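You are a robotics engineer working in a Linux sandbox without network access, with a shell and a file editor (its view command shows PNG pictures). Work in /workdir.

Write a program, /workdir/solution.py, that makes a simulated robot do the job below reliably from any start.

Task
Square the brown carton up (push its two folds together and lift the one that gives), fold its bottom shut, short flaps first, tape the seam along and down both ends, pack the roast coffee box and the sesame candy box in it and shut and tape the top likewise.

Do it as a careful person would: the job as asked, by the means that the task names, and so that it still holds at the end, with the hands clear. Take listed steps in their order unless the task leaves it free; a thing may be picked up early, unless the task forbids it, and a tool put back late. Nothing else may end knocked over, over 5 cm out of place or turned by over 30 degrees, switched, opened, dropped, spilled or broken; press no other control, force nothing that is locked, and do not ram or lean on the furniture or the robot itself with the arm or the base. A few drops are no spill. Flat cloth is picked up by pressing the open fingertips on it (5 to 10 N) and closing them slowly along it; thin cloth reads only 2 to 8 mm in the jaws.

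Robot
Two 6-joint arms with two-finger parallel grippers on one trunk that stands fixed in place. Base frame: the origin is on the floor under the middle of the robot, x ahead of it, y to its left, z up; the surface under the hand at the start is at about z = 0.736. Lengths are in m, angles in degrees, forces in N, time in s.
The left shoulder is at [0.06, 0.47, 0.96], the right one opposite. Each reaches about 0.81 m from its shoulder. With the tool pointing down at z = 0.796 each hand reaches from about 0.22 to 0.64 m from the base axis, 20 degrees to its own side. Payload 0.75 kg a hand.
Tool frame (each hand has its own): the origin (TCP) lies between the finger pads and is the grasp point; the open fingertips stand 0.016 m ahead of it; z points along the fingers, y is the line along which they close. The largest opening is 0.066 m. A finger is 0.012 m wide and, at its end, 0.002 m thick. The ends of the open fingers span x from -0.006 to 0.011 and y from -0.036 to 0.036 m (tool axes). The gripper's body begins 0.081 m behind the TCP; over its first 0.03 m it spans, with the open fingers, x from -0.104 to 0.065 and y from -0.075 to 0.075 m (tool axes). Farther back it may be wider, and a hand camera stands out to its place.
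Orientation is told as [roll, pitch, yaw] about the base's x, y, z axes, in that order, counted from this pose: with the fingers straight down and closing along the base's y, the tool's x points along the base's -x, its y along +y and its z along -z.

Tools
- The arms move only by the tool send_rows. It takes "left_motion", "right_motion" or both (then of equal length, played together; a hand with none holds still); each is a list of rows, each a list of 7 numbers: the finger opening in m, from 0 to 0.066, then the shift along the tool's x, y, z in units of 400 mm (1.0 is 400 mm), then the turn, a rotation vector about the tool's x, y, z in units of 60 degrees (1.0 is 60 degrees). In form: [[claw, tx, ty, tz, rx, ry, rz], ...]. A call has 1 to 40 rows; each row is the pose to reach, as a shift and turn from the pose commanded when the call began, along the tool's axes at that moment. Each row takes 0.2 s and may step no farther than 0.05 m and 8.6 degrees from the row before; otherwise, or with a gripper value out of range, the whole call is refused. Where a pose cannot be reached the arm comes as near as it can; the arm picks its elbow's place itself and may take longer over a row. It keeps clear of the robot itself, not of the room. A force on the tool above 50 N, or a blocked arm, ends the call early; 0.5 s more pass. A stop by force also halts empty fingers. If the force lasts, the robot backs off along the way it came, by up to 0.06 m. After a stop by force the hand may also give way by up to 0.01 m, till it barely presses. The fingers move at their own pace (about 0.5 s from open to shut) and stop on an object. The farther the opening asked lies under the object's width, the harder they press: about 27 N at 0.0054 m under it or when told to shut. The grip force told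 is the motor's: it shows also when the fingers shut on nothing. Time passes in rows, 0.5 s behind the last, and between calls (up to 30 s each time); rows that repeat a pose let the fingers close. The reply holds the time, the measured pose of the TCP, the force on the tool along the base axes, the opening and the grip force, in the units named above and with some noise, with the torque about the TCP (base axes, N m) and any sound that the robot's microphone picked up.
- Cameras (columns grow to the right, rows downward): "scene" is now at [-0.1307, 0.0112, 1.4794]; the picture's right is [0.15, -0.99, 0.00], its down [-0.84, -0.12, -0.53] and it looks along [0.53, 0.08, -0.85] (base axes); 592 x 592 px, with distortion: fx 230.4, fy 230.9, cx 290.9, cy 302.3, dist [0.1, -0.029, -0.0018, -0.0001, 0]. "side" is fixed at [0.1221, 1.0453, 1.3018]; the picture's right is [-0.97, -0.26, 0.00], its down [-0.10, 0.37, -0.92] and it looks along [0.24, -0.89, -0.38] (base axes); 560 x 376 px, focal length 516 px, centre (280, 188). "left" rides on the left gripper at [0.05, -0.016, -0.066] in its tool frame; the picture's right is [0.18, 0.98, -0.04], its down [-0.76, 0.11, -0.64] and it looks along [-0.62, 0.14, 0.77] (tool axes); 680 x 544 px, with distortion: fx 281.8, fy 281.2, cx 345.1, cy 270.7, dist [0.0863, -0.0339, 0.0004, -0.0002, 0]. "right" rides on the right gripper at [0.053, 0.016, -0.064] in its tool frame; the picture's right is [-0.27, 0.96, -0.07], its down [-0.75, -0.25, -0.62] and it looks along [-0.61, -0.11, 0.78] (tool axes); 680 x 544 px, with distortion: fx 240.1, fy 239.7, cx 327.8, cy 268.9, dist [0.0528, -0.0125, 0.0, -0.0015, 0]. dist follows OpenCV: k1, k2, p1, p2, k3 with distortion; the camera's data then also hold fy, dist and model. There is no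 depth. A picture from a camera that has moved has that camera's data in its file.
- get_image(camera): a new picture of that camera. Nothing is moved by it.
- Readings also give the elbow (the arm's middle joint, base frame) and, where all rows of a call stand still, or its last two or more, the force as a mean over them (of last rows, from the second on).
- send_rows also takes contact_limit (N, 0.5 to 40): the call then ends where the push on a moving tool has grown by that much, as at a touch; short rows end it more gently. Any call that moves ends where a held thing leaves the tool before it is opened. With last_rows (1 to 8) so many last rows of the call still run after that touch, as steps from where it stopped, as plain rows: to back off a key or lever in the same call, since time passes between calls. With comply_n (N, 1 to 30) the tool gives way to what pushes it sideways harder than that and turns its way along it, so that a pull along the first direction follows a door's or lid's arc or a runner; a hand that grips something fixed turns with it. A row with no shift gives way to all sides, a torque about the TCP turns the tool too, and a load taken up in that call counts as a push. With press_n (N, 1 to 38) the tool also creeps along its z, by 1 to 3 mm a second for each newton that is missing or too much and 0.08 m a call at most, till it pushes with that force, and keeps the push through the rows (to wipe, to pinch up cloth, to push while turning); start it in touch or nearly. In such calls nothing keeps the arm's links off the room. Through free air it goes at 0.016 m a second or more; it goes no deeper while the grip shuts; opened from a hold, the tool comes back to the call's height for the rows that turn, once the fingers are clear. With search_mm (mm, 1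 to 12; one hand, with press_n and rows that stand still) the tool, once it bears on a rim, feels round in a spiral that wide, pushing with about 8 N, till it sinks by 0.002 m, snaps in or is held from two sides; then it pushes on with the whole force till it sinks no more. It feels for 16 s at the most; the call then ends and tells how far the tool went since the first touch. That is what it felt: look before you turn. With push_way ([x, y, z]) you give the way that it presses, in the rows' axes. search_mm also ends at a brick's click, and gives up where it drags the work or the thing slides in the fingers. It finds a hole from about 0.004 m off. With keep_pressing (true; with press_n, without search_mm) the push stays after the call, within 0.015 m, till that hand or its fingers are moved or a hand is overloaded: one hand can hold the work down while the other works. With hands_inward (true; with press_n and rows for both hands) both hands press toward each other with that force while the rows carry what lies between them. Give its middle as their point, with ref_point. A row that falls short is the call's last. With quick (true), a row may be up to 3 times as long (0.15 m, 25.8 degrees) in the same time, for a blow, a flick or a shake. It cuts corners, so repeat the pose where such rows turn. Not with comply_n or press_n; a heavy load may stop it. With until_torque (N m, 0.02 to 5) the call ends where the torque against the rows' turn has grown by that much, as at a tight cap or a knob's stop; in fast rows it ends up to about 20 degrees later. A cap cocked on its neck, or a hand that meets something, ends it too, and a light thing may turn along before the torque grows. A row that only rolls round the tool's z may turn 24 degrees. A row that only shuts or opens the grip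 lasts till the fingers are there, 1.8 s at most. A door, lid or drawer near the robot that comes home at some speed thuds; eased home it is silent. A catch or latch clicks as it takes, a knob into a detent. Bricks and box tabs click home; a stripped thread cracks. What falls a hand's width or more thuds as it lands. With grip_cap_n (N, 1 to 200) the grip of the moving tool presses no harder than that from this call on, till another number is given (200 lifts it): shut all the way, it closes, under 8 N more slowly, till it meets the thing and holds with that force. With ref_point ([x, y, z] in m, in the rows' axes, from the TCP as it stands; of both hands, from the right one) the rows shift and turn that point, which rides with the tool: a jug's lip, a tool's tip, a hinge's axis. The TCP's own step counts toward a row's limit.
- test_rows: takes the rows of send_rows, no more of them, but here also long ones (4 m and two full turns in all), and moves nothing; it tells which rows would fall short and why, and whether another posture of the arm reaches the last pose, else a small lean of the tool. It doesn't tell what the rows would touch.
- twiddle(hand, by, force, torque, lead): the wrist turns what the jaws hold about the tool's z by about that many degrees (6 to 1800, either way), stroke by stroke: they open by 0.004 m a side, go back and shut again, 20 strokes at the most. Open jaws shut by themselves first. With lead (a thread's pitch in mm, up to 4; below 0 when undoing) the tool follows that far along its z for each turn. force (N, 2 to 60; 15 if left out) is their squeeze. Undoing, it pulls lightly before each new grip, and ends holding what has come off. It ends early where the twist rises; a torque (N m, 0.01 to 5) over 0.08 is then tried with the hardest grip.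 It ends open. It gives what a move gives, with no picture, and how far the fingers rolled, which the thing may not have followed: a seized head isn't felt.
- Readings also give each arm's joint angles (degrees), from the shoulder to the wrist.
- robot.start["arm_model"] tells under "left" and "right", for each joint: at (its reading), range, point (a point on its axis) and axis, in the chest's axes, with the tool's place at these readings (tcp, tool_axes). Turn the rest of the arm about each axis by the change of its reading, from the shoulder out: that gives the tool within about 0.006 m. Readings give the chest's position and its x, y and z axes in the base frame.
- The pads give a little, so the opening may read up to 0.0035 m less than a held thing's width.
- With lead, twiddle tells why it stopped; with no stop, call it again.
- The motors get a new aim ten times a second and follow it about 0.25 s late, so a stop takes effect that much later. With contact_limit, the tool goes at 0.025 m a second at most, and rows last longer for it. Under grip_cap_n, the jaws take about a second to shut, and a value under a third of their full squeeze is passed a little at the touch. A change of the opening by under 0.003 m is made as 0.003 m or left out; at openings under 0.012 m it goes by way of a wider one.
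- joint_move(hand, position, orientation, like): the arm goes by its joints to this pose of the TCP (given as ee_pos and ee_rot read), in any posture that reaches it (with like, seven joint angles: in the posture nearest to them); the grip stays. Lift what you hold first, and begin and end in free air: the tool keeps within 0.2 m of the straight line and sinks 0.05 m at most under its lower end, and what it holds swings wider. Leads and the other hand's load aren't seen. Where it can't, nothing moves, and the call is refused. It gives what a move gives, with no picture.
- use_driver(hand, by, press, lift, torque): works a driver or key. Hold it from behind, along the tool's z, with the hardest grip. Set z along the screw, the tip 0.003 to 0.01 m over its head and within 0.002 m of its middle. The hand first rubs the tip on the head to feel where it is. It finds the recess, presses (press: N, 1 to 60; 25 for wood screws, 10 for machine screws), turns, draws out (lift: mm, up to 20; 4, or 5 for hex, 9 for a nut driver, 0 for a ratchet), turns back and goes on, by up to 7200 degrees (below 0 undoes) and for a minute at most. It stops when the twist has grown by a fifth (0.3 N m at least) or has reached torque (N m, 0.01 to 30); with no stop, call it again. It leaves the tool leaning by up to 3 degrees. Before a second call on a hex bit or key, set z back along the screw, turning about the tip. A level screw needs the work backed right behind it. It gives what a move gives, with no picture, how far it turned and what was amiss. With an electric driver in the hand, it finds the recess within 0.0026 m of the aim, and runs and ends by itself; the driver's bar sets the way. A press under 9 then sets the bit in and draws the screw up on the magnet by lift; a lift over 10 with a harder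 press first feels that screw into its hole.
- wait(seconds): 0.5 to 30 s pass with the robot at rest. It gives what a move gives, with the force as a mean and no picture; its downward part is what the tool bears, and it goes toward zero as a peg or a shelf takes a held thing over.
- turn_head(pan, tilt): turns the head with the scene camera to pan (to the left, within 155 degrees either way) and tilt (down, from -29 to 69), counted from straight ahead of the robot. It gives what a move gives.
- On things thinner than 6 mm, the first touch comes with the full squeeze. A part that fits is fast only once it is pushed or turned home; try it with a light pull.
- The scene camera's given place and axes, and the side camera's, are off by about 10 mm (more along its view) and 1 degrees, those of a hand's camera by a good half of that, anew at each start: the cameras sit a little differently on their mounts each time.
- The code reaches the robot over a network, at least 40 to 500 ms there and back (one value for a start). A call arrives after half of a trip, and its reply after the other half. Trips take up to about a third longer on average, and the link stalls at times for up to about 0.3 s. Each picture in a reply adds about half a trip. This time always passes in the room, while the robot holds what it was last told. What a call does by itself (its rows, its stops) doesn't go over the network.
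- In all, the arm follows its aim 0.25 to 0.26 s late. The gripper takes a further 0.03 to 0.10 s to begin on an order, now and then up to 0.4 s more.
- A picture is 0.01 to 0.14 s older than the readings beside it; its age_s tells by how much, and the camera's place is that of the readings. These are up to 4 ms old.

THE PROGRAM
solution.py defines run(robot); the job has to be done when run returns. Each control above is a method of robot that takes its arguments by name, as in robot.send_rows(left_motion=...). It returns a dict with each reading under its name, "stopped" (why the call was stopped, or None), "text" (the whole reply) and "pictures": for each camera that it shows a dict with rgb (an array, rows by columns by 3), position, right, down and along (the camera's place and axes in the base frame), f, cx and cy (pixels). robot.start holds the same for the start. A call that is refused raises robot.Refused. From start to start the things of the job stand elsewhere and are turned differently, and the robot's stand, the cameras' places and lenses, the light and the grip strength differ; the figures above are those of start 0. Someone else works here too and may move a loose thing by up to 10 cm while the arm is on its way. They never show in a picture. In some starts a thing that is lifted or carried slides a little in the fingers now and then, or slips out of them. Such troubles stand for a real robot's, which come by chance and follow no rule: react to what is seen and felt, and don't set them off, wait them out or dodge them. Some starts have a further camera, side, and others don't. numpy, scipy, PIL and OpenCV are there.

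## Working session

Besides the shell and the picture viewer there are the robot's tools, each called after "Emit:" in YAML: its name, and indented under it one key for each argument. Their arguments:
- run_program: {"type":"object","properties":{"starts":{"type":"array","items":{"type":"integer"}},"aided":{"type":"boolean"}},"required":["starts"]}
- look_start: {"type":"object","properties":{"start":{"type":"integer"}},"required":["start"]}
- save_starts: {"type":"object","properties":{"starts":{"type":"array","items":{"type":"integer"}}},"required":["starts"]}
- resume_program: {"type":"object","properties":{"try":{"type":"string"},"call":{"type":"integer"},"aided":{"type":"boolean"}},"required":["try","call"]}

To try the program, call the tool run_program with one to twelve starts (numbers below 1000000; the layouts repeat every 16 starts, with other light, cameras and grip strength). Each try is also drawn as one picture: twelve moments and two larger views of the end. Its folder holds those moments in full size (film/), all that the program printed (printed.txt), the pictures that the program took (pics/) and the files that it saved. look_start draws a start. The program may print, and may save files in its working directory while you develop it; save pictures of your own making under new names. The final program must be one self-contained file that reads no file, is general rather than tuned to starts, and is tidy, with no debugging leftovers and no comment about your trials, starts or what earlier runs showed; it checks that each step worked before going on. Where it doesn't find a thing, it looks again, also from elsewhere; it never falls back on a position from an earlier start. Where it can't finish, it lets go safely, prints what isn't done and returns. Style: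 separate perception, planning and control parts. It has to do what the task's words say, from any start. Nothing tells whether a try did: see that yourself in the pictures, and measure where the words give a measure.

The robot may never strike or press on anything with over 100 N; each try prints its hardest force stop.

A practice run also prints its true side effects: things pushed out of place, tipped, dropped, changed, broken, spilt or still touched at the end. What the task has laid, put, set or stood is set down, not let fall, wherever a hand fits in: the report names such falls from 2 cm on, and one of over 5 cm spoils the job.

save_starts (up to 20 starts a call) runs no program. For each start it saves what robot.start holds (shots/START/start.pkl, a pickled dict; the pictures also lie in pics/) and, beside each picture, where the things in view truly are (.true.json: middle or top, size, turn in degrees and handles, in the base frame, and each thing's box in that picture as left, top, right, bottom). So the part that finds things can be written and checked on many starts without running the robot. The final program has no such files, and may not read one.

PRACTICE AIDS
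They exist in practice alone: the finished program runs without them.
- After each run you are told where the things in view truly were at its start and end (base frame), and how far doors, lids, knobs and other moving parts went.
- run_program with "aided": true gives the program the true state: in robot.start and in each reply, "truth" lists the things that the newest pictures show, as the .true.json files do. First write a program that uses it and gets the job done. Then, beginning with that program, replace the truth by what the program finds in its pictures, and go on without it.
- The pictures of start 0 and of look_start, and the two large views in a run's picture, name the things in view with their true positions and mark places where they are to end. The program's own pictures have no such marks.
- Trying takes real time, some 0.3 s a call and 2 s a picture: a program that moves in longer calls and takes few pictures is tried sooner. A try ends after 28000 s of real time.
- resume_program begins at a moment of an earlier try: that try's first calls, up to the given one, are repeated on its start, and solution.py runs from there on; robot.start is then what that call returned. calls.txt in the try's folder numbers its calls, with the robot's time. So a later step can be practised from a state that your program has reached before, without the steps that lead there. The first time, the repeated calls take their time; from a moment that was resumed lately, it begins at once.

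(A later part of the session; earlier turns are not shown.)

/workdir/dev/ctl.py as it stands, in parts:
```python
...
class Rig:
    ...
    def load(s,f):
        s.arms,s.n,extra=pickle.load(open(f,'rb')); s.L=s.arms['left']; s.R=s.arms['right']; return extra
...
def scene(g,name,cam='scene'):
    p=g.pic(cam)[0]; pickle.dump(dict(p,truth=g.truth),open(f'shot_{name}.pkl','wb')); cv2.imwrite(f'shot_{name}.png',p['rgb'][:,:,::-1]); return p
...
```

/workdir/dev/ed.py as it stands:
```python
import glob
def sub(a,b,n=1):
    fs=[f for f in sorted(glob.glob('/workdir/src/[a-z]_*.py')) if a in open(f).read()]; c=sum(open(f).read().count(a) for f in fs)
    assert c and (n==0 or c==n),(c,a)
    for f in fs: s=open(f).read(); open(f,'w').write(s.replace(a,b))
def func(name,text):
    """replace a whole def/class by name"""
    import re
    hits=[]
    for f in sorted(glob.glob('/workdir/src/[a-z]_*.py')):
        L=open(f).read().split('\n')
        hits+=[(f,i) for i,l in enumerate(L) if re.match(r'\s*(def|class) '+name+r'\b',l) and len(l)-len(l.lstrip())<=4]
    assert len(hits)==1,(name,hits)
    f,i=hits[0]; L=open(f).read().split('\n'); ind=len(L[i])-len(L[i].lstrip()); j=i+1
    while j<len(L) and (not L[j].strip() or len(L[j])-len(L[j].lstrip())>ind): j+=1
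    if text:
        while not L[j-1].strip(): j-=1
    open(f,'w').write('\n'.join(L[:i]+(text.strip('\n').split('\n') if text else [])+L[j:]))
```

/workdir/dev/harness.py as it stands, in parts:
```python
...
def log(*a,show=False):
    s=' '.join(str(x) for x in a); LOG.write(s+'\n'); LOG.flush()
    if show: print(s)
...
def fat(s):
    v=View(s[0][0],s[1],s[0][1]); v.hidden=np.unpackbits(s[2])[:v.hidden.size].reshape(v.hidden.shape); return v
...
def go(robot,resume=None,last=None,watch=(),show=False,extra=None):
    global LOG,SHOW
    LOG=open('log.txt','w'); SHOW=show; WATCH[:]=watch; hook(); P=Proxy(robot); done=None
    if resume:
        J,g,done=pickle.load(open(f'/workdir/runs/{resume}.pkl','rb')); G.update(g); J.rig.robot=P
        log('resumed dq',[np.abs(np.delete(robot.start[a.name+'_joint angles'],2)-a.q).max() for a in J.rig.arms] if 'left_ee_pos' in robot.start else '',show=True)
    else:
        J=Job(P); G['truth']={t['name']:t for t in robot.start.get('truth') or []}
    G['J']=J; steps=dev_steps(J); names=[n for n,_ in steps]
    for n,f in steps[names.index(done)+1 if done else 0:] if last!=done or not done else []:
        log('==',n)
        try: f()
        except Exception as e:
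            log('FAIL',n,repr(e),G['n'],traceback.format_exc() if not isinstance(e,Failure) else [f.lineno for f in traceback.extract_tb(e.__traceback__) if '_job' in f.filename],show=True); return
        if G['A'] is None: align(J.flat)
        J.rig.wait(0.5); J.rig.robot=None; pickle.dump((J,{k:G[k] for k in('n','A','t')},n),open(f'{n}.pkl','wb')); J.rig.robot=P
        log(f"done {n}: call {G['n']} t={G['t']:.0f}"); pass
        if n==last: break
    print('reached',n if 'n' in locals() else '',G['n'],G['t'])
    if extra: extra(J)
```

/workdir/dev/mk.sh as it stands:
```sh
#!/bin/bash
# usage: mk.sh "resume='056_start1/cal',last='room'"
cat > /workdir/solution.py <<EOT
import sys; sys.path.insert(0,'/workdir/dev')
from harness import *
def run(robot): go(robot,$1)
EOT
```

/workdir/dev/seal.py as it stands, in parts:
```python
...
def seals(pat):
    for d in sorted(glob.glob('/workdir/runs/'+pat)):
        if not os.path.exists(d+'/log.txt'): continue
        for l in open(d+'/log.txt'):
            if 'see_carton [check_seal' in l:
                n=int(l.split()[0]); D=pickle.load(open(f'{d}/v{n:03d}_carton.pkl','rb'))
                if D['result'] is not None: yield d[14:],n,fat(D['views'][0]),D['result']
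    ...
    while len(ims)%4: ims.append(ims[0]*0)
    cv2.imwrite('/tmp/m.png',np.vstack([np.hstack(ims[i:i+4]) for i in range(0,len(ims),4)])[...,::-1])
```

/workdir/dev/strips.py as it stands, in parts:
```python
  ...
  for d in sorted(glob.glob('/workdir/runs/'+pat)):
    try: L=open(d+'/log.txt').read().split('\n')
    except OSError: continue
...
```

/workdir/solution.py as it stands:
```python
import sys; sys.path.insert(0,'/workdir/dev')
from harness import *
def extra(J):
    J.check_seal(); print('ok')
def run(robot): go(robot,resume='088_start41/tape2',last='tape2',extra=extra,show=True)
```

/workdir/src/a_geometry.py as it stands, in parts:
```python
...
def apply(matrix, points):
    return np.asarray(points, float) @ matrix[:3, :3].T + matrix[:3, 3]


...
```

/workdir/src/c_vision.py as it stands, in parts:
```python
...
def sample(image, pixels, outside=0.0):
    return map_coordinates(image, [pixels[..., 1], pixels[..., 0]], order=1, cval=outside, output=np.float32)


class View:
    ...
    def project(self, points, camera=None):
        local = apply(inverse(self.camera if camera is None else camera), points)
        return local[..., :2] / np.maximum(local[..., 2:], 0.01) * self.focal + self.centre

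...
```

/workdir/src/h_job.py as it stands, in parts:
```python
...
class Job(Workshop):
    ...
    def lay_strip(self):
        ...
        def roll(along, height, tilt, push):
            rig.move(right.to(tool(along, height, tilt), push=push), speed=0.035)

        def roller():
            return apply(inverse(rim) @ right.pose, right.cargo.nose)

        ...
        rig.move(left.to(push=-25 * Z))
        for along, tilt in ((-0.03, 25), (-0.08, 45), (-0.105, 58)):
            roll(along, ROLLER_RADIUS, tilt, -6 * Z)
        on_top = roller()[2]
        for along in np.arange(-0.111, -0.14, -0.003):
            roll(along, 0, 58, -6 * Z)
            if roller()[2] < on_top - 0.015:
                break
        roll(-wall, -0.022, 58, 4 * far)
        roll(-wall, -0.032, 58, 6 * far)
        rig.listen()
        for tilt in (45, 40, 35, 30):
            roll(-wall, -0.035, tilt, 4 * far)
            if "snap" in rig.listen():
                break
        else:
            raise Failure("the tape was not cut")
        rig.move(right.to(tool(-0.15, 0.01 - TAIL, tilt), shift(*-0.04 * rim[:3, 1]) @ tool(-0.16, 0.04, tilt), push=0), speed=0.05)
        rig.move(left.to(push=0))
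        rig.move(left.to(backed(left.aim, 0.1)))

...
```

```bash
cd /workdir/dev; cat > ends.py <<'EOF'
"""rectified views of the end walls from check_seal looks; ticks each 10 mm"""
from harness import *
import glob,sys
def wall(v,c,side,k=1.3):
    d,a=np.mgrid[-0.01:0.112:0.001/k,-0.06:0.06:0.001/k]; P=apply(c.rim,np.c_[np.full(d.size,side*END),side*a.ravel(),-d.ravel()]); px=v.project(P)
    im=np.clip(np.stack([sample(v.rgb[...,i],px) for i in range(3)],1).reshape(*d.shape,3)*230,0,255).astype(np.uint8)
    w=sample(v.warmth,px).reshape(d.shape); mid=w[:,abs(a[0])<0.008].mean(1)-np.median(w[:,abs(a[0])>0.045],axis=1); on=mid>0.25
    tail=next((x for x,o in zip(d[:,0],on) if x>0.008 and not o),0.11)
    for t in range(0,101,10): im[int((t+10)*k),:6 if t%50 else 14]=(0,0,255)
    return im,round(tail*1e3)
ims=[]
for pat in sys.argv[1:]:
    for dd in sorted(glob.glob('/workdir/runs/'+pat)):
        s=dd[14:]
        for l in open(dd+'/log.txt'):
            if 'see_carton [check_seal' in l:
                n=int(l.split()[0]); D=pickle.load(open(f'{dd}/v{n:03d}_carton.pkl','rb'))
                if D['result'] is None: continue
                far=len(D['views'])>1; im,t=wall(fat(D['views'][-1]),D['result'],1 if far else -1); s+=f" {'far' if far else 'near'} {t}"
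                cv2.putText(im,f"{dd.split('start')[1]} {n} {'far' if far else 'near'}",(18,10),0,0.38,(0,0,255),1); ims.append(im)
        print(s)
while len(ims)%8: ims.append(ims[0]*0)
cv2.imwrite('/tmp/m.png',np.vstack([np.hstack(ims[i:i+8]) for i in range(0,len(ims),8)])[...,::-1])
EOF
python3 ends.py '091*'; python3 -c "
import cv2,glob,numpy as np
a=cv2.imread('/tmp/m.png')[:,:312]; b=cv2.imread(sorted(glob.glob('/workdir/runs/091_start41/pics/*right.png'))[-1])
cv2.imwrite('/tmp/m.png',np.hstack([cv2.resize(a,(624,320)),cv2.resize(b,(400,320))]))"
```

```text
091_start41 near 103 far 95
```

View /tmp/m.png

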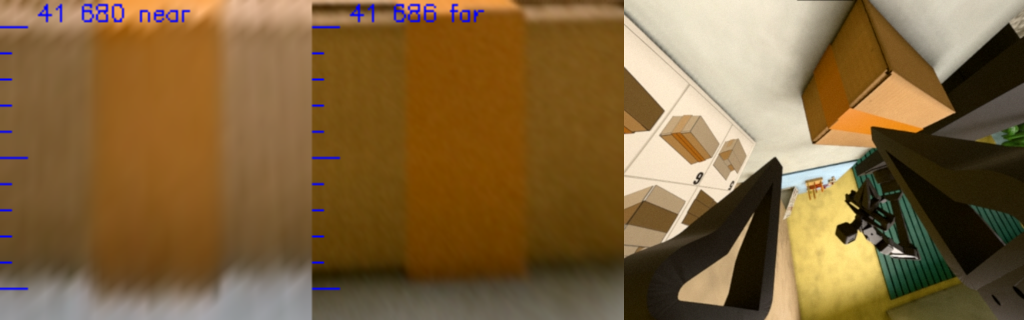

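```bash
cd /workdir/dev && python3 - <<'EOF'
from ed import *
sub('''        roll(-wall, -0.022, 58, 4 * far)
        roll(-wall, -0.032, 58, 6 * far)
''','''        roll(-wall, -0.02, 58, 4.5 * far)
        give = np.clip(wall + roller()[0], 0, 0.008)
        roll(give - wall, -0.032, 58, 6 * far)
''')
sub('''            roll(-wall, -0.035, tilt, 4 * far)''','''            roll(give - wall, -0.035, tilt, 4 * far)''')
EOF
bash mk.sh "last=None"
```

```text
(no output)
```

Emit:
run_program:
  starts: [44,48,49,50,51,53,54,55,56,58]
  aided: true

```text
start 44: the program ran to its end; ended at 1084 s after 688 calls; force stops 0; side effects: none; picture: runs/092_start44/film.png
truly, at the start (base frame, m): roast coffee box middle [0.406, 0.014, 0.776], turned 104.0 degrees; brown carton inside top [0.577, -0.158, 0.824], turned 177.0 degrees; sesame candy box middle [0.517, 0.035, 0.766], turned 172.0 degrees; yellow lantern pane middle [0.485, 0.833, 0.806], turned -89.0 degrees; brown carton back top flap middle [0.421, -0.285, 0.756], turned to 0.0 degrees (shut 90.0, open 0.0); brown carton right top flap middle [0.386, -0.279, 0.75], turned to -0.0 degrees (shut 90.0, open 0.0); red lantern pane middle [0.542, 0.834, 0.806], turned -89.0 degrees; brown carton front top flap middle [0.571, -0.291, 0.747], turned to 0.0 degrees (shut 90.0, open 0.0); brown carton left top flap middle [0.606, -0.289, 0.754], turned to 0.0 degrees (shut 90.0, open 0.0); brown carton back wall middle [0.425, -0.196, 0.756], turned to 178.0 degrees (shut 90.0, open 0.0); brown carton right wall middle [0.39, -0.194, 0.75], turned to 2.0 degrees (shut 90.0, open 0.0); green lantern pane middle [0.596, 0.835, 0.806], turned -89.0 degrees; red tape gun middle [0.458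, -0.61, 0.774], turned -33.0 degrees; red lantern pane middle [0.48, 0.933, 0.806], turned -89.0 degrees; brown carton left wall middle [0.61, -0.204, 0.754], turned to 2.0 degrees (shut 90.0, open 0.0); pine pane holder middle [0.54, 0.884, 0.758], turned -89.0 degrees
truly, at the end (base frame, m): brown carton middle [0.353, -0.143, 0.798], turned 153.0 degrees; roast coffee box middle [0.321, -0.04, 0.783], turned 66.0 degrees; brown carton inside top [0.387, -0.075, 0.753], turned 153.0 degrees; sesame candy box middle [0.396, -0.076, 0.771], turned 63.0 degrees; red tape gun middle [0.463, -0.623, 0.774], turned -41.0 degrees; yellow lantern pane middle [0.485, 0.833, 0.806], turned -89.0 degrees
truly, parts that move: brown carton back top flap turns from 90 (shut) to 0 (open) degrees: 0 at the start, -27.2 to 90.6 on the way, 90.3 at the end; brown carton right top flap turns from 90 (shut) to 0 (open) degrees: -0 at the start, -0 to 110.1 on the way, 90 at the end; brown carton front top flap turns from 90 (shut) to 0 (open) degrees: 0 at the start, -83.1 to 90.3 on the way, 90.3 at the end; brown carton left top flap turns from 90 (shut) to 0 (open) degrees: 0 at the start, -0.7 to 104.1 on the way, 90 at the end; brown carton back wall turns from 90 (shut) to 0 (open) degrees: 178 at the start, 45 to 178 on the way, 92.2 at the end; brown carton right wall turns from 90 (shut) to 0 (open) degrees: 2 at the start, 2 to 135 on the way, 87.8 at the end; brown carton left wall turns from 90 (shut) to 0 (open) degrees: 2 at the start, 2 to 135 on the way, 87.8 at the end; brown carton back bottom flap turns from 90 (shut) to 0 (open) degrees: 0 at the start, -23.7 to 90.6 on the way, 90 at the end
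STOP 295 fold_short_flaps:462<fold:506 stopped in row 4 (left hand): the held thing left the tool; the commanded pose is now the measured one
STOP 296 fold_short_flaps:462<fold:506 stopped in row 1 (left hand): the held thing left the tool; the commanded pose is now the measured one
reached park 688 1084.2

start 48: the program ran to its end; ended at 183 s after 89 calls; force stops 0; side effects: none; picture: runs/092_start48/film.png
truly, at the start (base frame, m): roast coffee box middle [0.576, 0.081, 0.768], turned -14.0 degrees; brown carton inside top [0.383, -0.102, 0.815], turned -112.0 degrees; sesame candy box middle [0.372, 0.085, 0.758], turned -21.0 degrees; brown carton back wall middle [0.366, -0.257, 0.747], turned to 178.0 degrees (shut 90.0, open 0.0); brown carton back bottom flap middle [0.284, -0.223, 0.747], turned to 0.0 degrees (shut 90.0, open 0.0); brown carton right wall middle [0.353, -0.29, 0.741], turned to 2.0 degrees (shut 90.0, open 0.0); brown carton right bottom flap middle [0.275, -0.257, 0.741], turned to -0.0 degrees (shut 90.0, open 0.0); brown carton back top flap middle [0.449, -0.291, 0.747], turned to 0.0 degrees (shut 90.0, open 0.0); brown carton front bottom flap middle [0.342, -0.085, 0.738], turned to 0.0 degrees (shut 90.0, open 0.0); brown carton right top flap middle [0.431, -0.322, 0.741], turned to -0.0 degrees (shut 90.0, open 0.0); brown carton left wall middle [0.437, -0.086, 0.744], turned to 2.0 degrees (shut 90.0, open 0.0); brown carton left bottom flap middle [0.359, -0.054, 0.744], turned to 0.0 degrees (shut 90.0, open 0.0); brown carton front top flap middle [0.506, -0.153, 0.738], turned to 0.0 degrees (shut 90.0, open 0.0); brown carton left top flap middle [0.516, -0.119, 0.744], turned to 0.0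 degrees (shut 90.0, open 0.0); yellow lantern pane middle [0.6, 0.912, 0.791], turned -97.0 degrees; carton leaflet middle [0.728, -0.26, 0.869], turned -95.0 degrees
truly, at the end (base frame, m): brown carton middle [0.424, -0.119, 0.738], turned -112.0 degrees; roast coffee box middle [0.576, 0.081, 0.768], turned -14.0 degrees; brown carton inside top [0.383, -0.102, 0.815], turned -112.0 degrees; sesame candy box middle [0.371, 0.085, 0.758], turned -22.0 degrees; red tape gun middle [0.418, -0.532, 0.765], turned -29.0 degrees; brown carton right top flap middle [0.431, -0.322, 0.741], turned to -0.0 degrees (shut 90.0, open 0.0)
truly, parts that move: brown carton back wall turns from 90 (shut) to 0 (open) degrees: 178 at the start, 178 to 178 on the way, 178 at the end; brown carton back bottom flap turns from 90 (shut) to 0 (open) degrees: 0 at the start, 0 to 0 on the way, 0 at the end; brown carton right wall turns from 90 (shut) to 0 (open) degrees: 2 at the start, 2 to 2 on the way, 2 at the end; brown carton right bottom flap turns from 90 (shut) to 0 (open) degrees: -0 at the start, -0 to -0 on the way, -0 at the end; brown carton back top flap turns from 90 (shut) to 0 (open) degrees: 0 at the start, 0 to 0 on the way, 0 at the end; brown carton front bottom flap turns from 90 (shut) to 0 (open) degrees: 0 at the start, 0 to 0 on the way, 0 at the end; brown carton right top flap turns from 90 (shut) to 0 (open) degrees: -0 at the start, -0 to -0 on the way, -0 at the end; brown carton left wall turns from 90 (shut) to 0 (open) degrees: 2 at the start, 2 to 2 on the way, 2 at the end
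STOP 80 take_box:221<set_aside:252<make_room:192 stopped in row 3 (left hand): the held thing left the tool; the commanded pose is now the measured one
81 Trying again, because stopped in row 3 (left hand): the held thing left the tool; the comm
FAIL room1 KeyError('sesame candy box') 89 Traceback (most recent call last):
  File "/workdir/dev/harness.py", line 106, in go
    try: f()
         ~^^
  File "/workdir/dev/lib.py", line 31, in <lambda>
    def dev_steps(J): return [(n,(lambda s=s:J.attempt(*s))) for n,s in zip('cal places room1 room open stand square fold tape turn splay coffee candy fold2 tape2 park'.split(),J.steps().values())]
                                             ~~~~~~~~~^^^^
  File "/workdir/src/h_job.py", line 824, in attempt
    return step(*arguments)
  File "/workdir/src/h_job.py", line 191, in make_room
    name = max(self.astray, key=lambda name: max((grasp[0] for grasp in self.grasps(self.left, name, SHIFTING_GRIPS)), default=-99))
  File "/workdir/src/h_job.py", line 191, in <lambda>
    name = max(self.astray, key=lambda name: max((grasp[0] for grasp in self.grasps(self.left, name, SHIFTING_GRIPS)), default=-99))
                                                                        ~~~~~~~~~~~^^^^^^^^^^^^^^^^^^^^^^^^^^^^^^^^^
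  File "/workdir/src/h_job.py", line 199, in grasps
    return box_grasps(arm.model, self.boxes[name], lambda spheres: self.room.clearances(spheres, cuboids), grips)
                                 ~~~~~~~~~~^^^^^^
KeyError: 'sesame candy box'

start 49: the program ran to its end; ended at 771 s after 455 calls; force stops 0; side effects: gift carton back bottom is still touched; gift carton front bottom is still touched; picture: runs/092_start49/film.png
truly, at the start (base frame, m): brown carton middle [0.355, -0.009, 0.745], turned -109.0 degrees; roast coffee box middle [0.574, 0.076, 0.774], turned 138.0 degrees; brown carton inside top [0.313, 0.005, 0.821], turned -109.0 degrees; sesame candy box middle [0.395, 0.201, 0.764], turned 95.0 degrees; brown carton left bottom flap middle [0.286, 0.051, 0.751], turned to 0.0 degrees (shut 90.0, open 0.0); brown carton back bottom flap middle [0.223, -0.123, 0.754], turned to 0.0 degrees (shut 90.0, open 0.0); brown carton back wall middle [0.307, -0.152, 0.754], turned to 178.0 degrees (shut 90.0, open 0.0); brown carton front bottom flap middle [0.271, 0.019, 0.745], turned to 0.0 degrees (shut 90.0, open 0.0); brown carton left wall middle [0.366, 0.024, 0.751], turned to 2.0 degrees (shut 90.0, open 0.0); brown carton right bottom flap middle [0.216, -0.158, 0.747], turned to -0.0 degrees (shut 90.0, open 0.0); brown carton right wall middle [0.296, -0.185, 0.747], turned to 2.0 degrees (shut 90.0, open 0.0); brown carton back top flap middle [0.392, -0.18, 0.754], turned to 0.0 degrees (shut 90.0, open 0.0); brown carton front top flap middle [0.439, -0.038, 0.745], turned to 0.0 degrees (shut 90.0, open 0.0); brown carton left top flap middle [0.447, -0.003, 0.751], turned to 0.0 degrees (shut 90.0, open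 0.0); brown carton right top flap middle [0.377, -0.212, 0.747], turned to -0.0 degrees (shut 90.0, open 0.0)
truly, at the end (base frame, m): brown carton middle [0.37, -0.127, 0.869], turned -25.0 degrees; roast coffee box middle [0.353, 0.374, 0.774], turned 162.0 degrees; brown carton inside top [0.402, -0.057, 0.914], turned -25.0 degrees; sesame candy box middle [0.531, 0.465, 0.764], turned 180.0 degrees; brown carton left bottom flap middle [0.338, -0.029, 0.916], turned to 90.0 degrees (shut 90.0, open 0.0); brown carton front bottom flap middle [0.386, -0.092, 0.92], turned to 90.3 degrees (shut 90.0, open 0.0); brown carton left wall middle [0.304, -0.011, 0.869], turned to 87.5 degrees (shut 90.0, open 0.0); brown carton back bottom flap middle [0.425, -0.025, 0.92], turned to 90.3 degrees (shut 90.0, open 0.0); brown carton back wall middle [0.441, 0.01, 0.869], turned to 92.5 degrees (shut 90.0, open 0.0); brown carton right bottom flap middle [0.473, -0.088, 0.916], turned to 90.0 degrees (shut 90.0, open 0.0); brown carton left top flap middle [0.304, -0.011, 0.784], turned to -0.0 degrees (shut 90.0, open 0.0); brown carton front top flap middle [0.37, -0.127, 0.781], turned to -0.1 degrees (shut 90.0, open 0.0); brown carton back top flap middle [0.44, 0.009, 0.781], turned to 0.9 degrees (shut 90.0, open 0.0); brown carton right wall middle [0.507, -0.106, 0.869], turned to 87.5 degrees (shut 90.0, open 0.0); brown carton right top flap middle [0.507, -0.106, 0.784], turned to -0.0 degrees (shut 90.0, open 0.0); carton leaflet middle [0.757, -0.111, 0.876], turned -88.0 degrees
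truly, parts that move: brown carton left bottom flap turns from 90 (shut) to 0 (open) degrees: 0 at the start, -5.1 to 106.2 on the way, 90 at the end; brown carton back bottom flap turns from 90 (shut) to 0 (open) degrees: 0 at the start, -24.2 to 90.8 on the way, 90.3 at the end; brown carton back wall turns from 90 (shut) to 0 (open) degrees: 178 at the start, 45 to 178 on the way, 92.5 at the end; brown carton front bottom flap turns from 90 (shut) to 0 (open) degrees: 0 at the start, -82.9 to 90.3 on the way, 90.3 at the end; brown carton left wall turns from 90 (shut) to 0 (open) degrees: 2 at the start, 2 to 135 on the way, 87.5 at the end; brown carton right bottom flap turns from 90 (shut) to 0 (open) degrees: -0 at the start, -1.2 to 105.6 on the way, 90 at the end; brown carton right wall turns from 90 (shut) to 0 (open) degrees: 2 at the start, 2 to 135 on the way, 87.5 at the end; brown carton back top flap turns from 90 (shut) to 0 (open) degrees: 0 at the start, -0.3 to 3 on the way, 0.9 at the end
97 Trying again, because the fingers missed the sesame candy box
STOP 244 fold_short_flaps:462<fold:506 stopped in row 4 (left hand): the held thing left the tool; the commanded pose is now the measured one
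STOP 350 swing:126<travel:133<return_gun:599 heard: thud stopped in row 6 (right hand): the held thing left the tool; the commanded pose is now the measured one
351 Trying again, because stopped in row 6 (right hand): the held thing left the tool; the com
383 Trying again, because the tape gun is not to be seen
413 Trying again, because the tape gun is not to be seen
438 Trying again, because the tape gun is not to be seen
FAIL tape Failure('the tape gun is not to be seen') 455 [824, 690, 609, 93, 75]

start 50: the program ran to its end; ended at 1009 s after 600 calls; force stops 0; side effects: none; picture: runs/092_start50/film.png
truly, at the start (base frame, m): roast coffee box middle [0.629, 0.127, 0.765], turned -66.0 degrees; brown carton inside top [0.343, -0.144, 0.811], turned -87.0 degrees; sesame candy box middle [0.382, 0.055, 0.754], turned 151.0 degrees; brown carton back wall middle [0.397, -0.291, 0.743], turned to 178.0 degrees (shut 90.0, open 0.0); brown carton left wall middle [0.386, -0.106, 0.741], turned to 2.0 degrees (shut 90.0, open 0.0); brown carton back top flap middle [0.485, -0.286, 0.743], turned to 0.0 degrees (shut 90.0, open 0.0); brown carton back bottom flap middle [0.308, -0.296, 0.743], turned to 0.0 degrees (shut 90.0, open 0.0); brown carton front top flap middle [0.477, -0.136, 0.734], turned to 0.0 degrees (shut 90.0, open 0.0); brown carton front bottom flap middle [0.299, -0.147, 0.734], turned to 0.0 degrees (shut 90.0, open 0.0); brown carton left top flap middle [0.471, -0.101, 0.741], turned to 0.0 degrees (shut 90.0, open 0.0); brown carton left bottom flap middle [0.301, -0.111, 0.741], turned to 0.0 degrees (shut 90.0, open 0.0); yellow lantern pane middle [0.506, 0.893, 0.788], turned -89.0 degrees; red tape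 gun middle [0.512, -0.475, 0.761], turned 14.0 degrees; carton leaflet middle [0.738, -0.174, 0.865], turned -88.0 degrees; green lantern pane middle [0.609, 0.894, 0.788], turned -89.0 degrees; red lantern pane middle [0.502, 0.986, 0.788], turned -89.0 degrees
truly, at the end (base frame, m): brown carton middle [0.35, -0.13, 0.785], turned 155.0 degrees; roast coffee box middle [0.315, -0.029, 0.772], turned -114.0 degrees; brown carton inside top [0.383, -0.061, 0.74], turned 155.0 degrees; sesame candy box middle [0.388, -0.06, 0.758], turned 66.0 degrees; red tape gun middle [0.506, -0.483, 0.761], turned 16.0 degrees
truly, parts that move: brown carton back wall turns from 90 (shut) to 0 (open) degrees: 178 at the start, 45 to 178 on the way, 92.6 at the end; brown carton left wall turns from 90 (shut) to 0 (open) degrees: 2 at the start, 2 to 135 on the way, 87.4 at the end; brown carton back top flap turns from 90 (shut) to 0 (open) degrees: 0 at the start, -26.4 to 90.5 on the way, 90.3 at the end; brown carton back bottom flap turns from 90 (shut) to 0 (open) degrees: 0 at the start, -24.2 to 90.6 on the way, 90 at the end; brown carton front top flap turns from 90 (shut) to 0 (open) degrees: 0 at the start, -83.1 to 90.3 on the way, 90.2 at the end; brown carton front bottom flap turns from 90 (shut) to 0 (open) degrees: 0 at the start, -82.2 to 90.3 on the way, 90 at the end; brown carton left top flap turns from 90 (shut) to 0 (open) degrees: 0 at the start, 0 to 107.6 on the way, 90 at the end; brown carton left bottom flap turns from 90 (shut) to 0 (open) degrees: 0 at the start, -5.1 to 108.6 on the way, 89.7 at the end
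reached park 600 1009.0

start 51: the program ran to its end; ended at 1169 s after 671 calls; force stops 0; side effects: none; picture: runs/092_start51/film.png
truly, at the start (base frame, m): roast coffee box middle [0.394, 0.18, 0.766], turned 160.0 degrees; brown carton inside top [0.453, 0.013, 0.813], turned -99.0 degrees; sesame candy box middle [0.571, 0.158, 0.755], turned 174.0 degrees; brown carton back bottom flap middle [0.386, -0.128, 0.745], turned to 0.0 degrees (shut 90.0, open 0.0); brown carton front bottom flap middle [0.41, 0.02, 0.736], turned to 0.0 degrees (shut 90.0, open 0.0); brown carton left bottom flap middle [0.419, 0.054, 0.742], turned to 0.0 degrees (shut 90.0, open 0.0); brown carton back wall middle [0.473, -0.142, 0.745], turned to 178.0 degrees (shut 90.0, open 0.0); brown carton left wall middle [0.503, 0.041, 0.742], turned to 2.0 degrees (shut 90.0, open 0.0); brown carton back top flap middle [0.561, -0.156, 0.745], turned to 0.0 degrees (shut 90.0, open 0.0); brown carton front top flap middle [0.585, -0.008, 0.736], turned to 0.0 degrees (shut 90.0, open 0.0); brown carton left top flap middle [0.587, 0.027, 0.742], turned to 0.0 degrees (shut 90.0, open 0.0)
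truly, at the end (base frame, m): brown carton middle [0.363, -0.137, 0.787], turned 154.0 degrees; roast coffee box middle [0.324, -0.041, 0.773], turned 68.0 degrees; sesame candy box middle [0.406, -0.065, 0.761], turned 65.0 degrees; red tape gun middle [0.55, -0.426, 0.763], turned -31.0 degrees
truly, parts that move: brown carton back bottom flap turns from 90 (shut) to 0 (open) degrees: 0 at the start, -23.2 to 90.6 on the way, 90 at the end; brown carton front bottom flap turns from 90 (shut) to 0 (open) degrees: 0 at the start, -83 to 90.3 on the way, 90 at the end; brown carton left bottom flap turns from 90 (shut) to 0 (open) degrees: 0 at the start, -5 to 104.7 on the way, 89.7 at the end; brown carton back wall turns from 90 (shut) to 0 (open) degrees: 178 at the start, 45 to 178 on the way, 92.6 at the end; brown carton left wall turns from 90 (shut) to 0 (open) degrees: 2 at the start, 2 to 135 on the way, 87.4 at the end; brown carton back top flap turns from 90 (shut) to 0 (open) degrees: 0 at the start, -25.5 to 90.5 on the way, 90.3 at the end; brown carton front top flap turns from 90 (shut) to 0 (open) degrees: 0 at the start, -82.8 to 90.3 on the way, 90.3 at the end; brown carton left top flap turns from 90 (shut) to 0 (open) degrees: 0 at the start, -0.4 to 101.9 on the way, 90 at the end
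74 Trying again, because the roast coffee box is not to be seen
88 Trying again, because the fingers came down on something
122 Trying again, because the fingers came down on something
136 Trying again, because the fingers came down on something
STOP 281 fold_short_flaps:462<fold:506 stopped in row 4 (left hand): the held thing left the tool; the commanded pose is now the measured one
reached park 671 1169.2

start 53: the program ran to its end; ended at 1109 s after 684 calls; force stops 0; side effects: none; picture: runs/092_start53/film.png
truly, at the start (base frame, m): brown carton middle [0.44, -0.086, 0.748], turned -125.0 degrees; roast coffee box middle [0.331, 0.27, 0.776], turned -89.0 degrees; brown carton inside top [0.403, -0.06, 0.824], turned -125.0 degrees; sesame candy box middle [0.546, 0.15, 0.766], turned -33.0 degrees; brown carton back bottom flap middle [0.281, -0.157, 0.757], turned to 0.0 degrees (shut 90.0, open 0.0); brown carton back wall middle [0.354, -0.208, 0.757], turned to 178.0 degrees (shut 90.0, open 0.0); brown carton right bottom flap middle [0.264, -0.188, 0.75], turned to -0.0 degrees (shut 90.0, open 0.0); brown carton front bottom flap middle [0.367, -0.035, 0.748], turned to 0.0 degrees (shut 90.0, open 0.0); brown carton back top flap middle [0.426, -0.259, 0.757], turned to 0.0 degrees (shut 90.0, open 0.0); brown carton left bottom flap middle [0.391, -0.008, 0.754], turned to 0.0 degrees (shut 90.0, open 0.0); brown carton left wall middle [0.46, -0.057, 0.754], turned to 2.0 degrees (shut 90.0, open 0.0); brown carton front top flap middle [0.513, -0.137, 0.748], turned to 0.0 degrees (shut 90.0, open 0.0); brown carton left top flap middle [0.53, -0.106, 0.754], turned to 0.0 degrees (shut 90.0, open 0.0); red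 tape gun middle [0.414, -0.434, 0.775], turned -5.0 degrees
truly, at the end (base frame, m): brown carton middle [0.359, -0.133, 0.798], turned 155.0 degrees; roast coffee box middle [0.331, -0.032, 0.783], turned -110.0 degrees; brown carton inside top [0.391, -0.063, 0.754], turned 155.0 degrees; sesame candy box middle [0.403, -0.064, 0.771], turned -114.0 degrees; red tape gun middle [0.414, -0.436, 0.775], turned -6.0 degrees
truly, parts that move: brown carton back bottom flap turns from 90 (shut) to 0 (open) degrees: 0 at the start, -25.9 to 90.7 on the way, 90 at the end; brown carton back wall turns from 90 (shut) to 0 (open) degrees: 178 at the start, 45 to 178 on the way, 90.9 at the end; brown carton right bottom flap turns from 90 (shut) to 0 (open) degrees: -0 at the start, -1 to 103.9 on the way, 89.7 at the end; brown carton front bottom flap turns from 90 (shut) to 0 (open) degrees: 0 at the start, -82.5 to 90.3 on the way, 90 at the end; brown carton back top flap turns from 90 (shut) to 0 (open) degrees: 0 at the start, -26.8 to 90.6 on the way, 90.3 at the end; brown carton left bottom flap turns from 90 (shut) to 0 (open) degrees: 0 at the start, -5 to 109.2 on the way, 89.7 at the end; brown carton left wall turns from 90 (shut) to 0 (open) degrees: 2 at the start, 2 to 135 on the way, 89.1 at the end; brown carton front top flap turns from 90 (shut) to 0 (open) degrees: 0 at the start, -82.7 to 90.3 on the way, 90.3 at the end
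STOP 338 swing:126<travel:133<return_gun:599 heard: thud stopped in row 24 (right hand): the held thing left the tool; the commanded pose is now the measured one
339 Trying again, because stopped in row 24 (right hand): the held thing left the tool; the co
STOP 461 swing:126<travel:133<pack:765 heard: thud stopped in row 9 (left hand): the held thing left the tool; the commanded pose is now the measured one
462 Trying again, because stopped in row 9 (left hand): the held thing left the tool; the comm
reached park 684 1108.9

start 54: the program ran to its end; ended at 1056 s after 613 calls; force stops 0; side effects: none; picture: runs/092_start54/film.png
truly, at the start (base frame, m): brown carton middle [0.5, -0.165, 0.733], turned -107.0 degrees; roast coffee box middle [0.357, 0.103, 0.76], turned 47.0 degrees; brown carton inside top [0.457, -0.152, 0.81], turned -107.0 degrees; sesame candy box middle [0.501, 0.174, 0.751], turned -91.0 degrees; brown carton back bottom flap middle [0.371, -0.282, 0.742], turned to 0.0 degrees (shut 90.0, open 0.0); brown carton right bottom flap middle [0.364, -0.317, 0.735], turned to -0.0 degrees (shut 90.0, open 0.0); brown carton back wall middle [0.456, -0.308, 0.742], turned to 178.0 degrees (shut 90.0, open 0.0); brown carton front bottom flap middle [0.415, -0.139, 0.733], turned to 0.0 degrees (shut 90.0, open 0.0); brown carton left bottom flap middle [0.429, -0.107, 0.739], turned to 0.0 degrees (shut 90.0, open 0.0); brown carton left wall middle [0.51, -0.132, 0.739], turned to 2.0 degrees (shut 90.0, open 0.0); brown carton back top flap middle [0.541, -0.335, 0.742], turned to 0.0 degrees (shut 90.0, open 0.0); brown carton front top flap middle [0.585, -0.191, 0.733], turned to 0.0 degrees (shut 90.0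, open 0.0); brown carton left top flap middle [0.591, -0.157, 0.739], turned to 0.0 degrees (shut 90.0, open 0.0); red tape gun middle [0.518, -0.534, 0.76], turned -2.0 degrees
truly, at the end (base frame, m): brown carton middle [0.354, -0.133, 0.783], turned 153.0 degrees; roast coffee box middle [0.328, -0.027, 0.768], turned 66.0 degrees; brown carton inside top [0.389, -0.065, 0.739], turned 153.0 degrees; sesame candy box middle [0.394, -0.067, 0.754], turned -117.0 degrees; red tape gun middle [0.522, -0.538, 0.76], turned -2.0 degrees
truly, parts that move: brown carton back bottom flap turns from 90 (shut) to 0 (open) degrees: 0 at the start, -25.4 to 90.8 on the way, 90 at the end; brown carton right bottom flap turns from 90 (shut) to 0 (open) degrees: -0 at the start, -1.4 to 107.2 on the way, 89.7 at the end; brown carton back wall turns from 90 (shut) to 0 (open) degrees: 178 at the start, 45 to 178 on the way, 92.5 at the end; brown carton front bottom flap turns from 90 (shut) to 0 (open) degrees: 0 at the start, -83.7 to 90.3 on the way, 90 at the end; brown carton left bottom flap turns from 90 (shut) to 0 (open) degrees: 0 at the start, -4.9 to 108.5 on the way, 89.7 at the end; brown carton left wall turns from 90 (shut) to 0 (open) degrees: 2 at the start, 2 to 135 on the way, 87.5 at the end; brown carton back top flap turns from 90 (shut) to 0 (open) degrees: 0 at the start, -26.4 to 90.5 on the way, 90.3 at the end; brown carton front top flap turns from 90 (shut) to 0 (open) degrees: 0 at the start, -83.5 to 90.3 on the way, 90.3 at the end
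STOP 347 swing:126<travel:133<push_over_to_left:718 right hand out of reach, approached as far as the arm can: row 12 (row 12: the arm can't take that pose from this posture; short by 0.017 m and 3.0 degrees)
reached park 613 1055.6

start 55: the program ran to its end; ended at 1095 s after 686 calls; force stops 1, the hardest at 58 N; side effects: none; picture: runs/092_start55/film.png
truly, at the start (base frame, m): roast coffee box middle [0.41, 0.041, 0.774], turned -62.0 degrees; brown carton inside top [0.361, -0.193, 0.821], turned -79.0 degrees; sesame candy box middle [0.589, -0.058, 0.764], turned -98.0 degrees; brown carton back wall middle [0.433, -0.332, 0.753], turned to 178.0 degrees (shut 90.0, open 0.0); brown carton back bottom flap middle [0.346, -0.348, 0.753], turned to 0.0 degrees (shut 90.0, open 0.0); brown carton back top flap middle [0.52, -0.315, 0.753], turned to 0.0 degrees (shut 90.0, open 0.0); brown carton front bottom flap middle [0.318, -0.201, 0.744], turned to 0.0 degrees (shut 90.0, open 0.0); yellow lantern pane middle [0.533, 0.854, 0.799], turned -91.0 degrees; brown carton left wall middle [0.398, -0.15, 0.751], turned to 2.0 degrees (shut 90.0, open 0.0); brown carton left bottom flap middle [0.315, -0.166, 0.751], turned to 0.0 degrees (shut 90.0, open 0.0); brown carton front top flap middle [0.492, -0.168, 0.744], turned to 0.0 degrees (shut 90.0, open 0.0); brown carton left top flap middle [0.482, -0.134, 0.751], turned to 0.0 degrees (shut 90.0, open 0.0); green lantern pane middle [0.637, 0.852, 0.799], turned -91.0 degrees; pine pane holder middle [0.586, 0.9, 0.754], turned -91.0 degrees; red tape gun middle [0.482, -0.599, 0.771], turned -38.0 degrees; yellow lantern pane middle [0.638, 0.946, 0.799], turned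 -91.0 degrees
truly, at the end (base frame, m): brown carton middle [0.362, -0.137, 0.795], turned 153.0 degrees; roast coffee box middle [0.332, -0.033, 0.782], turned -114.0 degrees; sesame candy box middle [0.404, -0.073, 0.769], turned -116.0 degrees; red tape gun middle [0.484, -0.604, 0.771], turned -40.0 degrees
truly, parts that move: brown carton back wall turns from 90 (shut) to 0 (open) degrees: 178 at the start, 45 to 178 on the way, 91.6 at the end; brown carton back bottom flap turns from 90 (shut) to 0 (open) degrees: 0 at the start, -23.9 to 90.8 on the way, 90 at the end; brown carton back top flap turns from 90 (shut) to 0 (open) degrees: 0 at the start, -24.9 to 90.6 on the way, 90.3 at the end; brown carton front bottom flap turns from 90 (shut) to 0 (open) degrees: 0 at the start, -82.6 to 90.3 on the way, 90 at the end; brown carton left wall turns from 90 (shut) to 0 (open) degrees: 2 at the start, 2 to 135 on the way, 88.4 at the end; brown carton left bottom flap turns from 90 (shut) to 0 (open) degrees: 0 at the start, -4.9 to 105.5 on the way, 89.7 at the end; brown carton front top flap turns from 90 (shut) to 0 (open) degrees: 0 at the start, -82.4 to 90.3 on the way, 90.3 at the end; brown carton left top flap turns from 90 (shut) to 0 (open) degrees: 0 at the start, -1.2 to 105.8 on the way, 90 at the end
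STOP 515 fold_short_flaps:456<fold:506 stopped in row 2 (left hand): the force on the tool passed its limit at 58 N (the readings are from after the stop); the commanded pose is now the measured one
516 Trying again, because stopped in row 2 (left hand): the force on the tool passed its limit
reached park 686 1095.1

start 56: the program ran to its end; ended at 1060 s after 661 calls; force stops 0; side effects: none; picture: runs/092_start56/film.png
truly, at the start (base frame, m): brown carton middle [0.355, -0.161, 0.733], turned -106.0 degrees; roast coffee box middle [0.484, 0.013, 0.759], turned -1.0 degrees; brown carton inside top [0.312, -0.149, 0.809], turned -106.0 degrees; sesame candy box middle [0.359, 0.098, 0.75], turned 5.0 degrees; brown carton back top flap middle [0.399, -0.329, 0.742], turned to 0.0 degrees (shut 90.0, open 0.0); brown carton back wall middle [0.313, -0.305, 0.742], turned to 178.0 degrees (shut 90.0, open 0.0); red tape gun middle [0.355, -0.547, 0.76], turned 5.0 degrees; brown carton front top flap middle [0.44, -0.185, 0.733], turned to 0.0 degrees (shut 90.0, open 0.0); brown carton left bottom flap middle [0.283, -0.104, 0.739], turned to 0.0 degrees (shut 90.0, open 0.0); brown carton left wall middle [0.364, -0.127, 0.739], turned to 2.0 degrees (shut 90.0, open 0.0); carton leaflet middle [0.701, -0.285, 0.864], turned -92.0 degrees; brown carton left top flap middle [0.446, -0.15, 0.739], turned to 0.0 degrees (shut 90.0, open 0.0); brown carton back bottom flap middle [0.228, -0.281, 0.742], turned to 0.0 degrees (shut 90.0, open 0.0); brown carton front bottom flap middle [0.269, -0.136, 0.733], turned to 0.0 degrees (shut 90.0, open 0.0)
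truly, at the end (base frame, m): brown carton middle [0.353, -0.134, 0.783], turned 157.0 degrees; roast coffee box middle [0.322, -0.041, 0.766], turned -109.0 degrees; brown carton inside top [0.383, -0.063, 0.739], turned 157.0 degrees; sesame candy box middle [0.392, -0.065, 0.755], turned -112.0 degrees; red tape gun middle [0.363, -0.544, 0.76], turned 6.0 degrees
truly, parts that move: brown carton back top flap turns from 90 (shut) to 0 (open) degrees: 0 at the start, -26.4 to 90.5 on the way, 90.3 at the end; brown carton back wall turns from 90 (shut) to 0 (open) degrees: 178 at the start, 45 to 178 on the way, 92.6 at the end; brown carton front top flap turns from 90 (shut) to 0 (open) degrees: 0 at the start, -82.5 to 90.3 on the way, 90.3 at the end; brown carton left bottom flap turns from 90 (shut) to 0 (open) degrees: 0 at the start, -5.3 to 105.7 on the way, 89.7 at the end; brown carton left wall turns from 90 (shut) to 0 (open) degrees: 2 at the start, 2 to 135 on the way, 87.4 at the end; brown carton left top flap turns from 90 (shut) to 0 (open) degrees: 0 at the start, 0 to 103 on the way, 90 at the end; brown carton back bottom flap turns from 90 (shut) to 0 (open) degrees: 0 at the start, -23.7 to 90.5 on the way, 90 at the end; brown carton front bottom flap turns from 90 (shut) to 0 (open) degrees: 0 at the start, -82.9 to 90.3 on the way, 90 at the end
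STOP 32 swing:126<park:137<calibrate:171 left hand out of reach, approached as far as the arm can: row 13 (row 13: the arm can't take that pose from this posture; short by 0.035 m and 6.0 degrees)
77 Trying again, because the fingers came down on something
reached park 661 1059.7

start 58: the program ran to its end; ended at 1068 s after 645 calls; force stops 0; side effects: gift carton back top is still touched; gift carton front top is still touched; parcel gun is still touched; picture: runs/092_start58/film.png
truly, at the start (base frame, m): brown carton middle [0.313, 0.001, 0.746], turned -93.0 degrees; roast coffee box middle [0.466, 0.203, 0.773], turned -127.0 degrees; brown carton inside top [0.269, 0.003, 0.823], turned -93.0 degrees; sesame candy box middle [0.344, 0.19, 0.764], turned -109.0 degrees; brown carton back wall middle [0.306, -0.149, 0.756], turned to 178.0 degrees (shut 90.0, open 0.0); brown carton back bottom flap middle [0.217, -0.145, 0.756], turned to 0.0 degrees (shut 90.0, open 0.0); brown carton left wall middle [0.315, 0.036, 0.753], turned to 2.0 degrees (shut 90.0, open 0.0); brown carton front bottom flap middle [0.225, 0.005, 0.746], turned to 0.0 degrees (shut 90.0, open 0.0); brown carton left bottom flap middle [0.23, 0.04, 0.753], turned to 0.0 degrees (shut 90.0, open 0.0); brown carton back top flap middle [0.395, -0.153, 0.756], turned to 0.0 degrees (shut 90.0, open 0.0); brown carton front top flap middle [0.402, -0.004, 0.746], turned to 0.0 degrees (shut 90.0, open 0.0); brown carton left top flap middle [0.4, 0.032, 0.753], turned to 0.0 degrees (shut 90.0, open 0.0); carton leaflet middle [0.656, -0.028, 0.877], turned -97.0 degrees
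truly, at the end (base frame, m): brown carton middle [0.357, -0.14, 0.797], turned 154.0 degrees; roast coffee box middle [0.327, -0.039, 0.781], turned 68.0 degrees; brown carton inside top [0.391, -0.071, 0.752], turned 154.0 degrees; sesame candy box middle [0.398, -0.07, 0.767], turned -115.0 degrees; brown carton right top flap middle [0.324, -0.038, 0.844], turned to 90.0 degrees (shut 90.0, open 0.0); red tape gun middle [0.522, -0.13, 1.004], turned -8.0 degrees; brown carton back top flap middle [0.407, -0.035, 0.847], turned to 90.3 degrees (shut 90.0, open 0.0); brown carton front top flap middle [0.374, -0.105, 0.847], turned to 90.3 degrees (shut 90.0, open 0.0); brown carton right wall middle [0.29, -0.021, 0.797], turned to 89.7 degrees (shut 90.0, open 0.0); brown carton back wall middle [0.424, -0.001, 0.797], turned to 90.3 degrees (shut 90.0, open 0.0); brown carton back bottom flap middle [0.407, -0.035, 0.746], turned to 90.0 degrees (shut 90.0, open 0.0); brown carton left top flap middle [0.457, -0.103, 0.844], turned to 90.0 degrees (shut 90.0, open 0.0); brown carton front bottom flap middle [0.374, -0.105, 0.746], turned to 90.0 degrees (shut 90.0, open 0.0); brown carton left bottom flap middle [0.457, -0.103, 0.75], turned to 89.7 degrees (shut 90.0, open 0.0); brown carton left wall middle [0.491, -0.119, 0.797], turned to 89.7 degrees (shut 90.0, open 0.0); carton leaflet middle [0.66, -0.027, 0.877], turned -96.0 degrees
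truly, parts that move: brown carton back wall turns from 90 (shut) to 0 (open) degrees: 178 at the start, 45 to 178 on the way, 90.3 at the end; brown carton back bottom flap turns from 90 (shut) to 0 (open) degrees: 0 at the start, -24.8 to 90.7 on the way, 90 at the end; brown carton left wall turns from 90 (shut) to 0 (open) degrees: 2 at the start, 2 to 135 on the way, 89.7 at the end; brown carton front bottom flap turns from 90 (shut) to 0 (open) degrees: 0 at the start, -83.2 to 90.3 on the way, 90 at the end; brown carton left bottom flap turns from 90 (shut) to 0 (open) degrees: 0 at the start, -4.8 to 103.7 on the way, 89.7 at the end; brown carton back top flap turns from 90 (shut) to 0 (open) degrees: 0 at the start, -26.5 to 90.8 on the way, 90.3 at the end; brown carton front top flap turns from 90 (shut) to 0 (open) degrees: 0 at the start, -83 to 90.3 on the way, 90.3 at the end; brown carton left top flap turns from 90 (shut) to 0 (open) degrees: 0 at the start, -0.1 to 105 on the way, 90 at the end
STOP 227 fold_short_flaps:462<fold:506 stopped in row 4 (left hand): the held thing left the tool; the commanded pose is now the measured one
STOP 494 fold_short_flaps:462<fold:506 stopped in row 4 (left hand): the held thing left the tool; the commanded pose is now the measured one
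573 Trying again, because the roller is caught at the carton's edge
609 Trying again, because the roller is caught at the carton's edge
FAIL tape2 Failure("the roller is caught at the carton's edge") 645 [824, 693, 647, 20]
```

```bash
cd /workdir; ls runs/092_start49/film runs/092_start58/film | tr '\n' ' '; python3 - <<'EOF'
import cv2,glob,numpy as np
def last(r,k=-1): return cv2.imread(sorted(glob.glob(f'/workdir/runs/{r}/pics/*scene.png'))[k])
a=last('092_start49')[110:470,110:500]; b=last('092_start58')[110:470,110:500]; f=sorted(glob.glob('/workdir/runs/092_start58/film/*'))
print(f[-4:]); c=cv2.imread([x for x in f if 'scene' in x][-1])[110:470,110:500]
cv2.imwrite('/tmp/m.png',cv2.resize(np.hstack([a,b,c]),None,fx=1.2,fy=1.2))
EOF
grep -n "^done" runs/092_start58/log.txt | tr '\n' ' '; awk '$1>=556 && $1<=573' runs/092_start58/log.txt | cut -c1-150
```

```text
runs/092_start49/film: 00_0s.png 01_81s.png 02_172s.png 03_268s.png 04_382s.png 05_491s.png 06_608s.png 07_667s.png 08_691s.png 09_719s.png 10_749s.png 11_771s.png  runs/092_start58/film: 00_0s.png 01_100s.png 02_269s.png 03_426s.png 04_579s.png 05_686s.png 06_752s.png 07_785s.png 08_909s.png 09_972s.png 10_1047s.png 11_1068s.png ['/workdir/runs/092_start58/film/08_909s.png', '/workdir/runs/092_start58/film/09_972s.png', '/workdir/runs/092_start58/film/10_1047s.png', '/workdir/runs/092_start58/film/11_1068s.png']
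24:done cal: call 60 t=106 29:done places: call 67 t=114 47:done room1: call 87 t=146 65:done room: call 107 t=177 101:done open: call 149 t=239 117:done stand: call 166 t=271 130:done square: call 183 t=310 215:done fold: call 279 t=464 285:done tape: call 348 t=578 303:done turn: call 369 t=619 317:done splay: call 387 t=664 344:done coffee: call 420 t=712 371:done candy: call 453 t=761 454:done fold2: call 546 t=899   556 917s [grip_gun:520<lift_gun:569<tape:691] r [ 460 -452  764] lag[-2  0  1] F[-4  0  4] g22.0
  557 920s [lift_gun:572<tape:691] r [ 458 -453  823] lag[0 1 2] F[ 4  2 -8] g22.0 nose[ 413 -354  -13]
559 see_carton [bring_gun:578<tape:692] [ 0.389 -0.067  0.795] h-25.8 tilt0 c90 [90 90 90 90] err [-1  0  0][-1  0 -1][0 0 0][ 0  0 -1] | bbf=90 btf=9
  560 926s [swing:126<travel:133<bring_gun:581] r [ 493 -252 1045] lag[0 0 5] F[-1  0 -2] g22.0 nose[ 139 -132   15]
563 see_held_gun [bring_gun:582<tape:692] in hand [1 0 0] [ 0.4 -1.5 -0.2] err [-1  2 -1] handle [-2  3  0] sup [0.64] 0.3s
  564 930s [lay_strip:630<tape:693] r [ 522 -208 1008] lag[-2 -1  1] F[-6 -2 -4] g22.0 nose[146 -79 -21]
  565 932s [lay_strip:630<tape:693] r [ 551 -133  986] lag[ 0 -1  0] F[-7 -4 -5] g22.0 nose[140   0 -43]
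  566 933s [roll:625<lay_strip:632<tape:693] r [ 538 -129  984] lag[0 1 2] F[ 8  4 -4] g22.0 nose[126  -3 -45]
  567 934s [roll:625<lay_strip:634<tape:693] r [ 535 -126  986] lag[ 3 -2  1] F[12  1 -5] g22.3 nose[120   0 -43]
  568 936s [roll:625<lay_strip:640<tape:693] r [ 515 -114 1017] lag[ 5 -6  3] F[11  2 -5] g22.3 nose[117   1 -15]
  569 937s [roll:625<lay_strip:643<tape:693] r [ 514 -112 1028] lag[ 3 -6  0] F[ 5 -3 -8] g22.7 nose[116   4  -4]
  570 938s [roll:625<lay_strip:643<tape:693] r [ 514 -112 1031] lag[ 3 -6  0] F[ 4 -2 -8] g22.3 nose[116   4  -1]
  571 939s [roll:625<lay_strip:643<tape:693] r [ 511 -108 1041] lag[  6 -10  -7] F[ 3 -1 -4] g22.7 nose[110   9   9]
  572 940s [roll:625<lay_strip:643<tape:693] r [ 508 -105 1044] lag[  8 -13  -7] F[ 2 -1 -6] g22.7 nose[106  10  12]
  573 941s [roll:625<lay_strip:646<tape:693] r [ 502 -109 1045] lag[ 2 -3 -8] F[11  1  0] g22.3 nose[106   4  12]
573 Trying again, because the roller is caught at the carton's edgeTraceback (most recent call last):
  File "<stdin>", line 4, in <module>
IndexError: list index out of range
```

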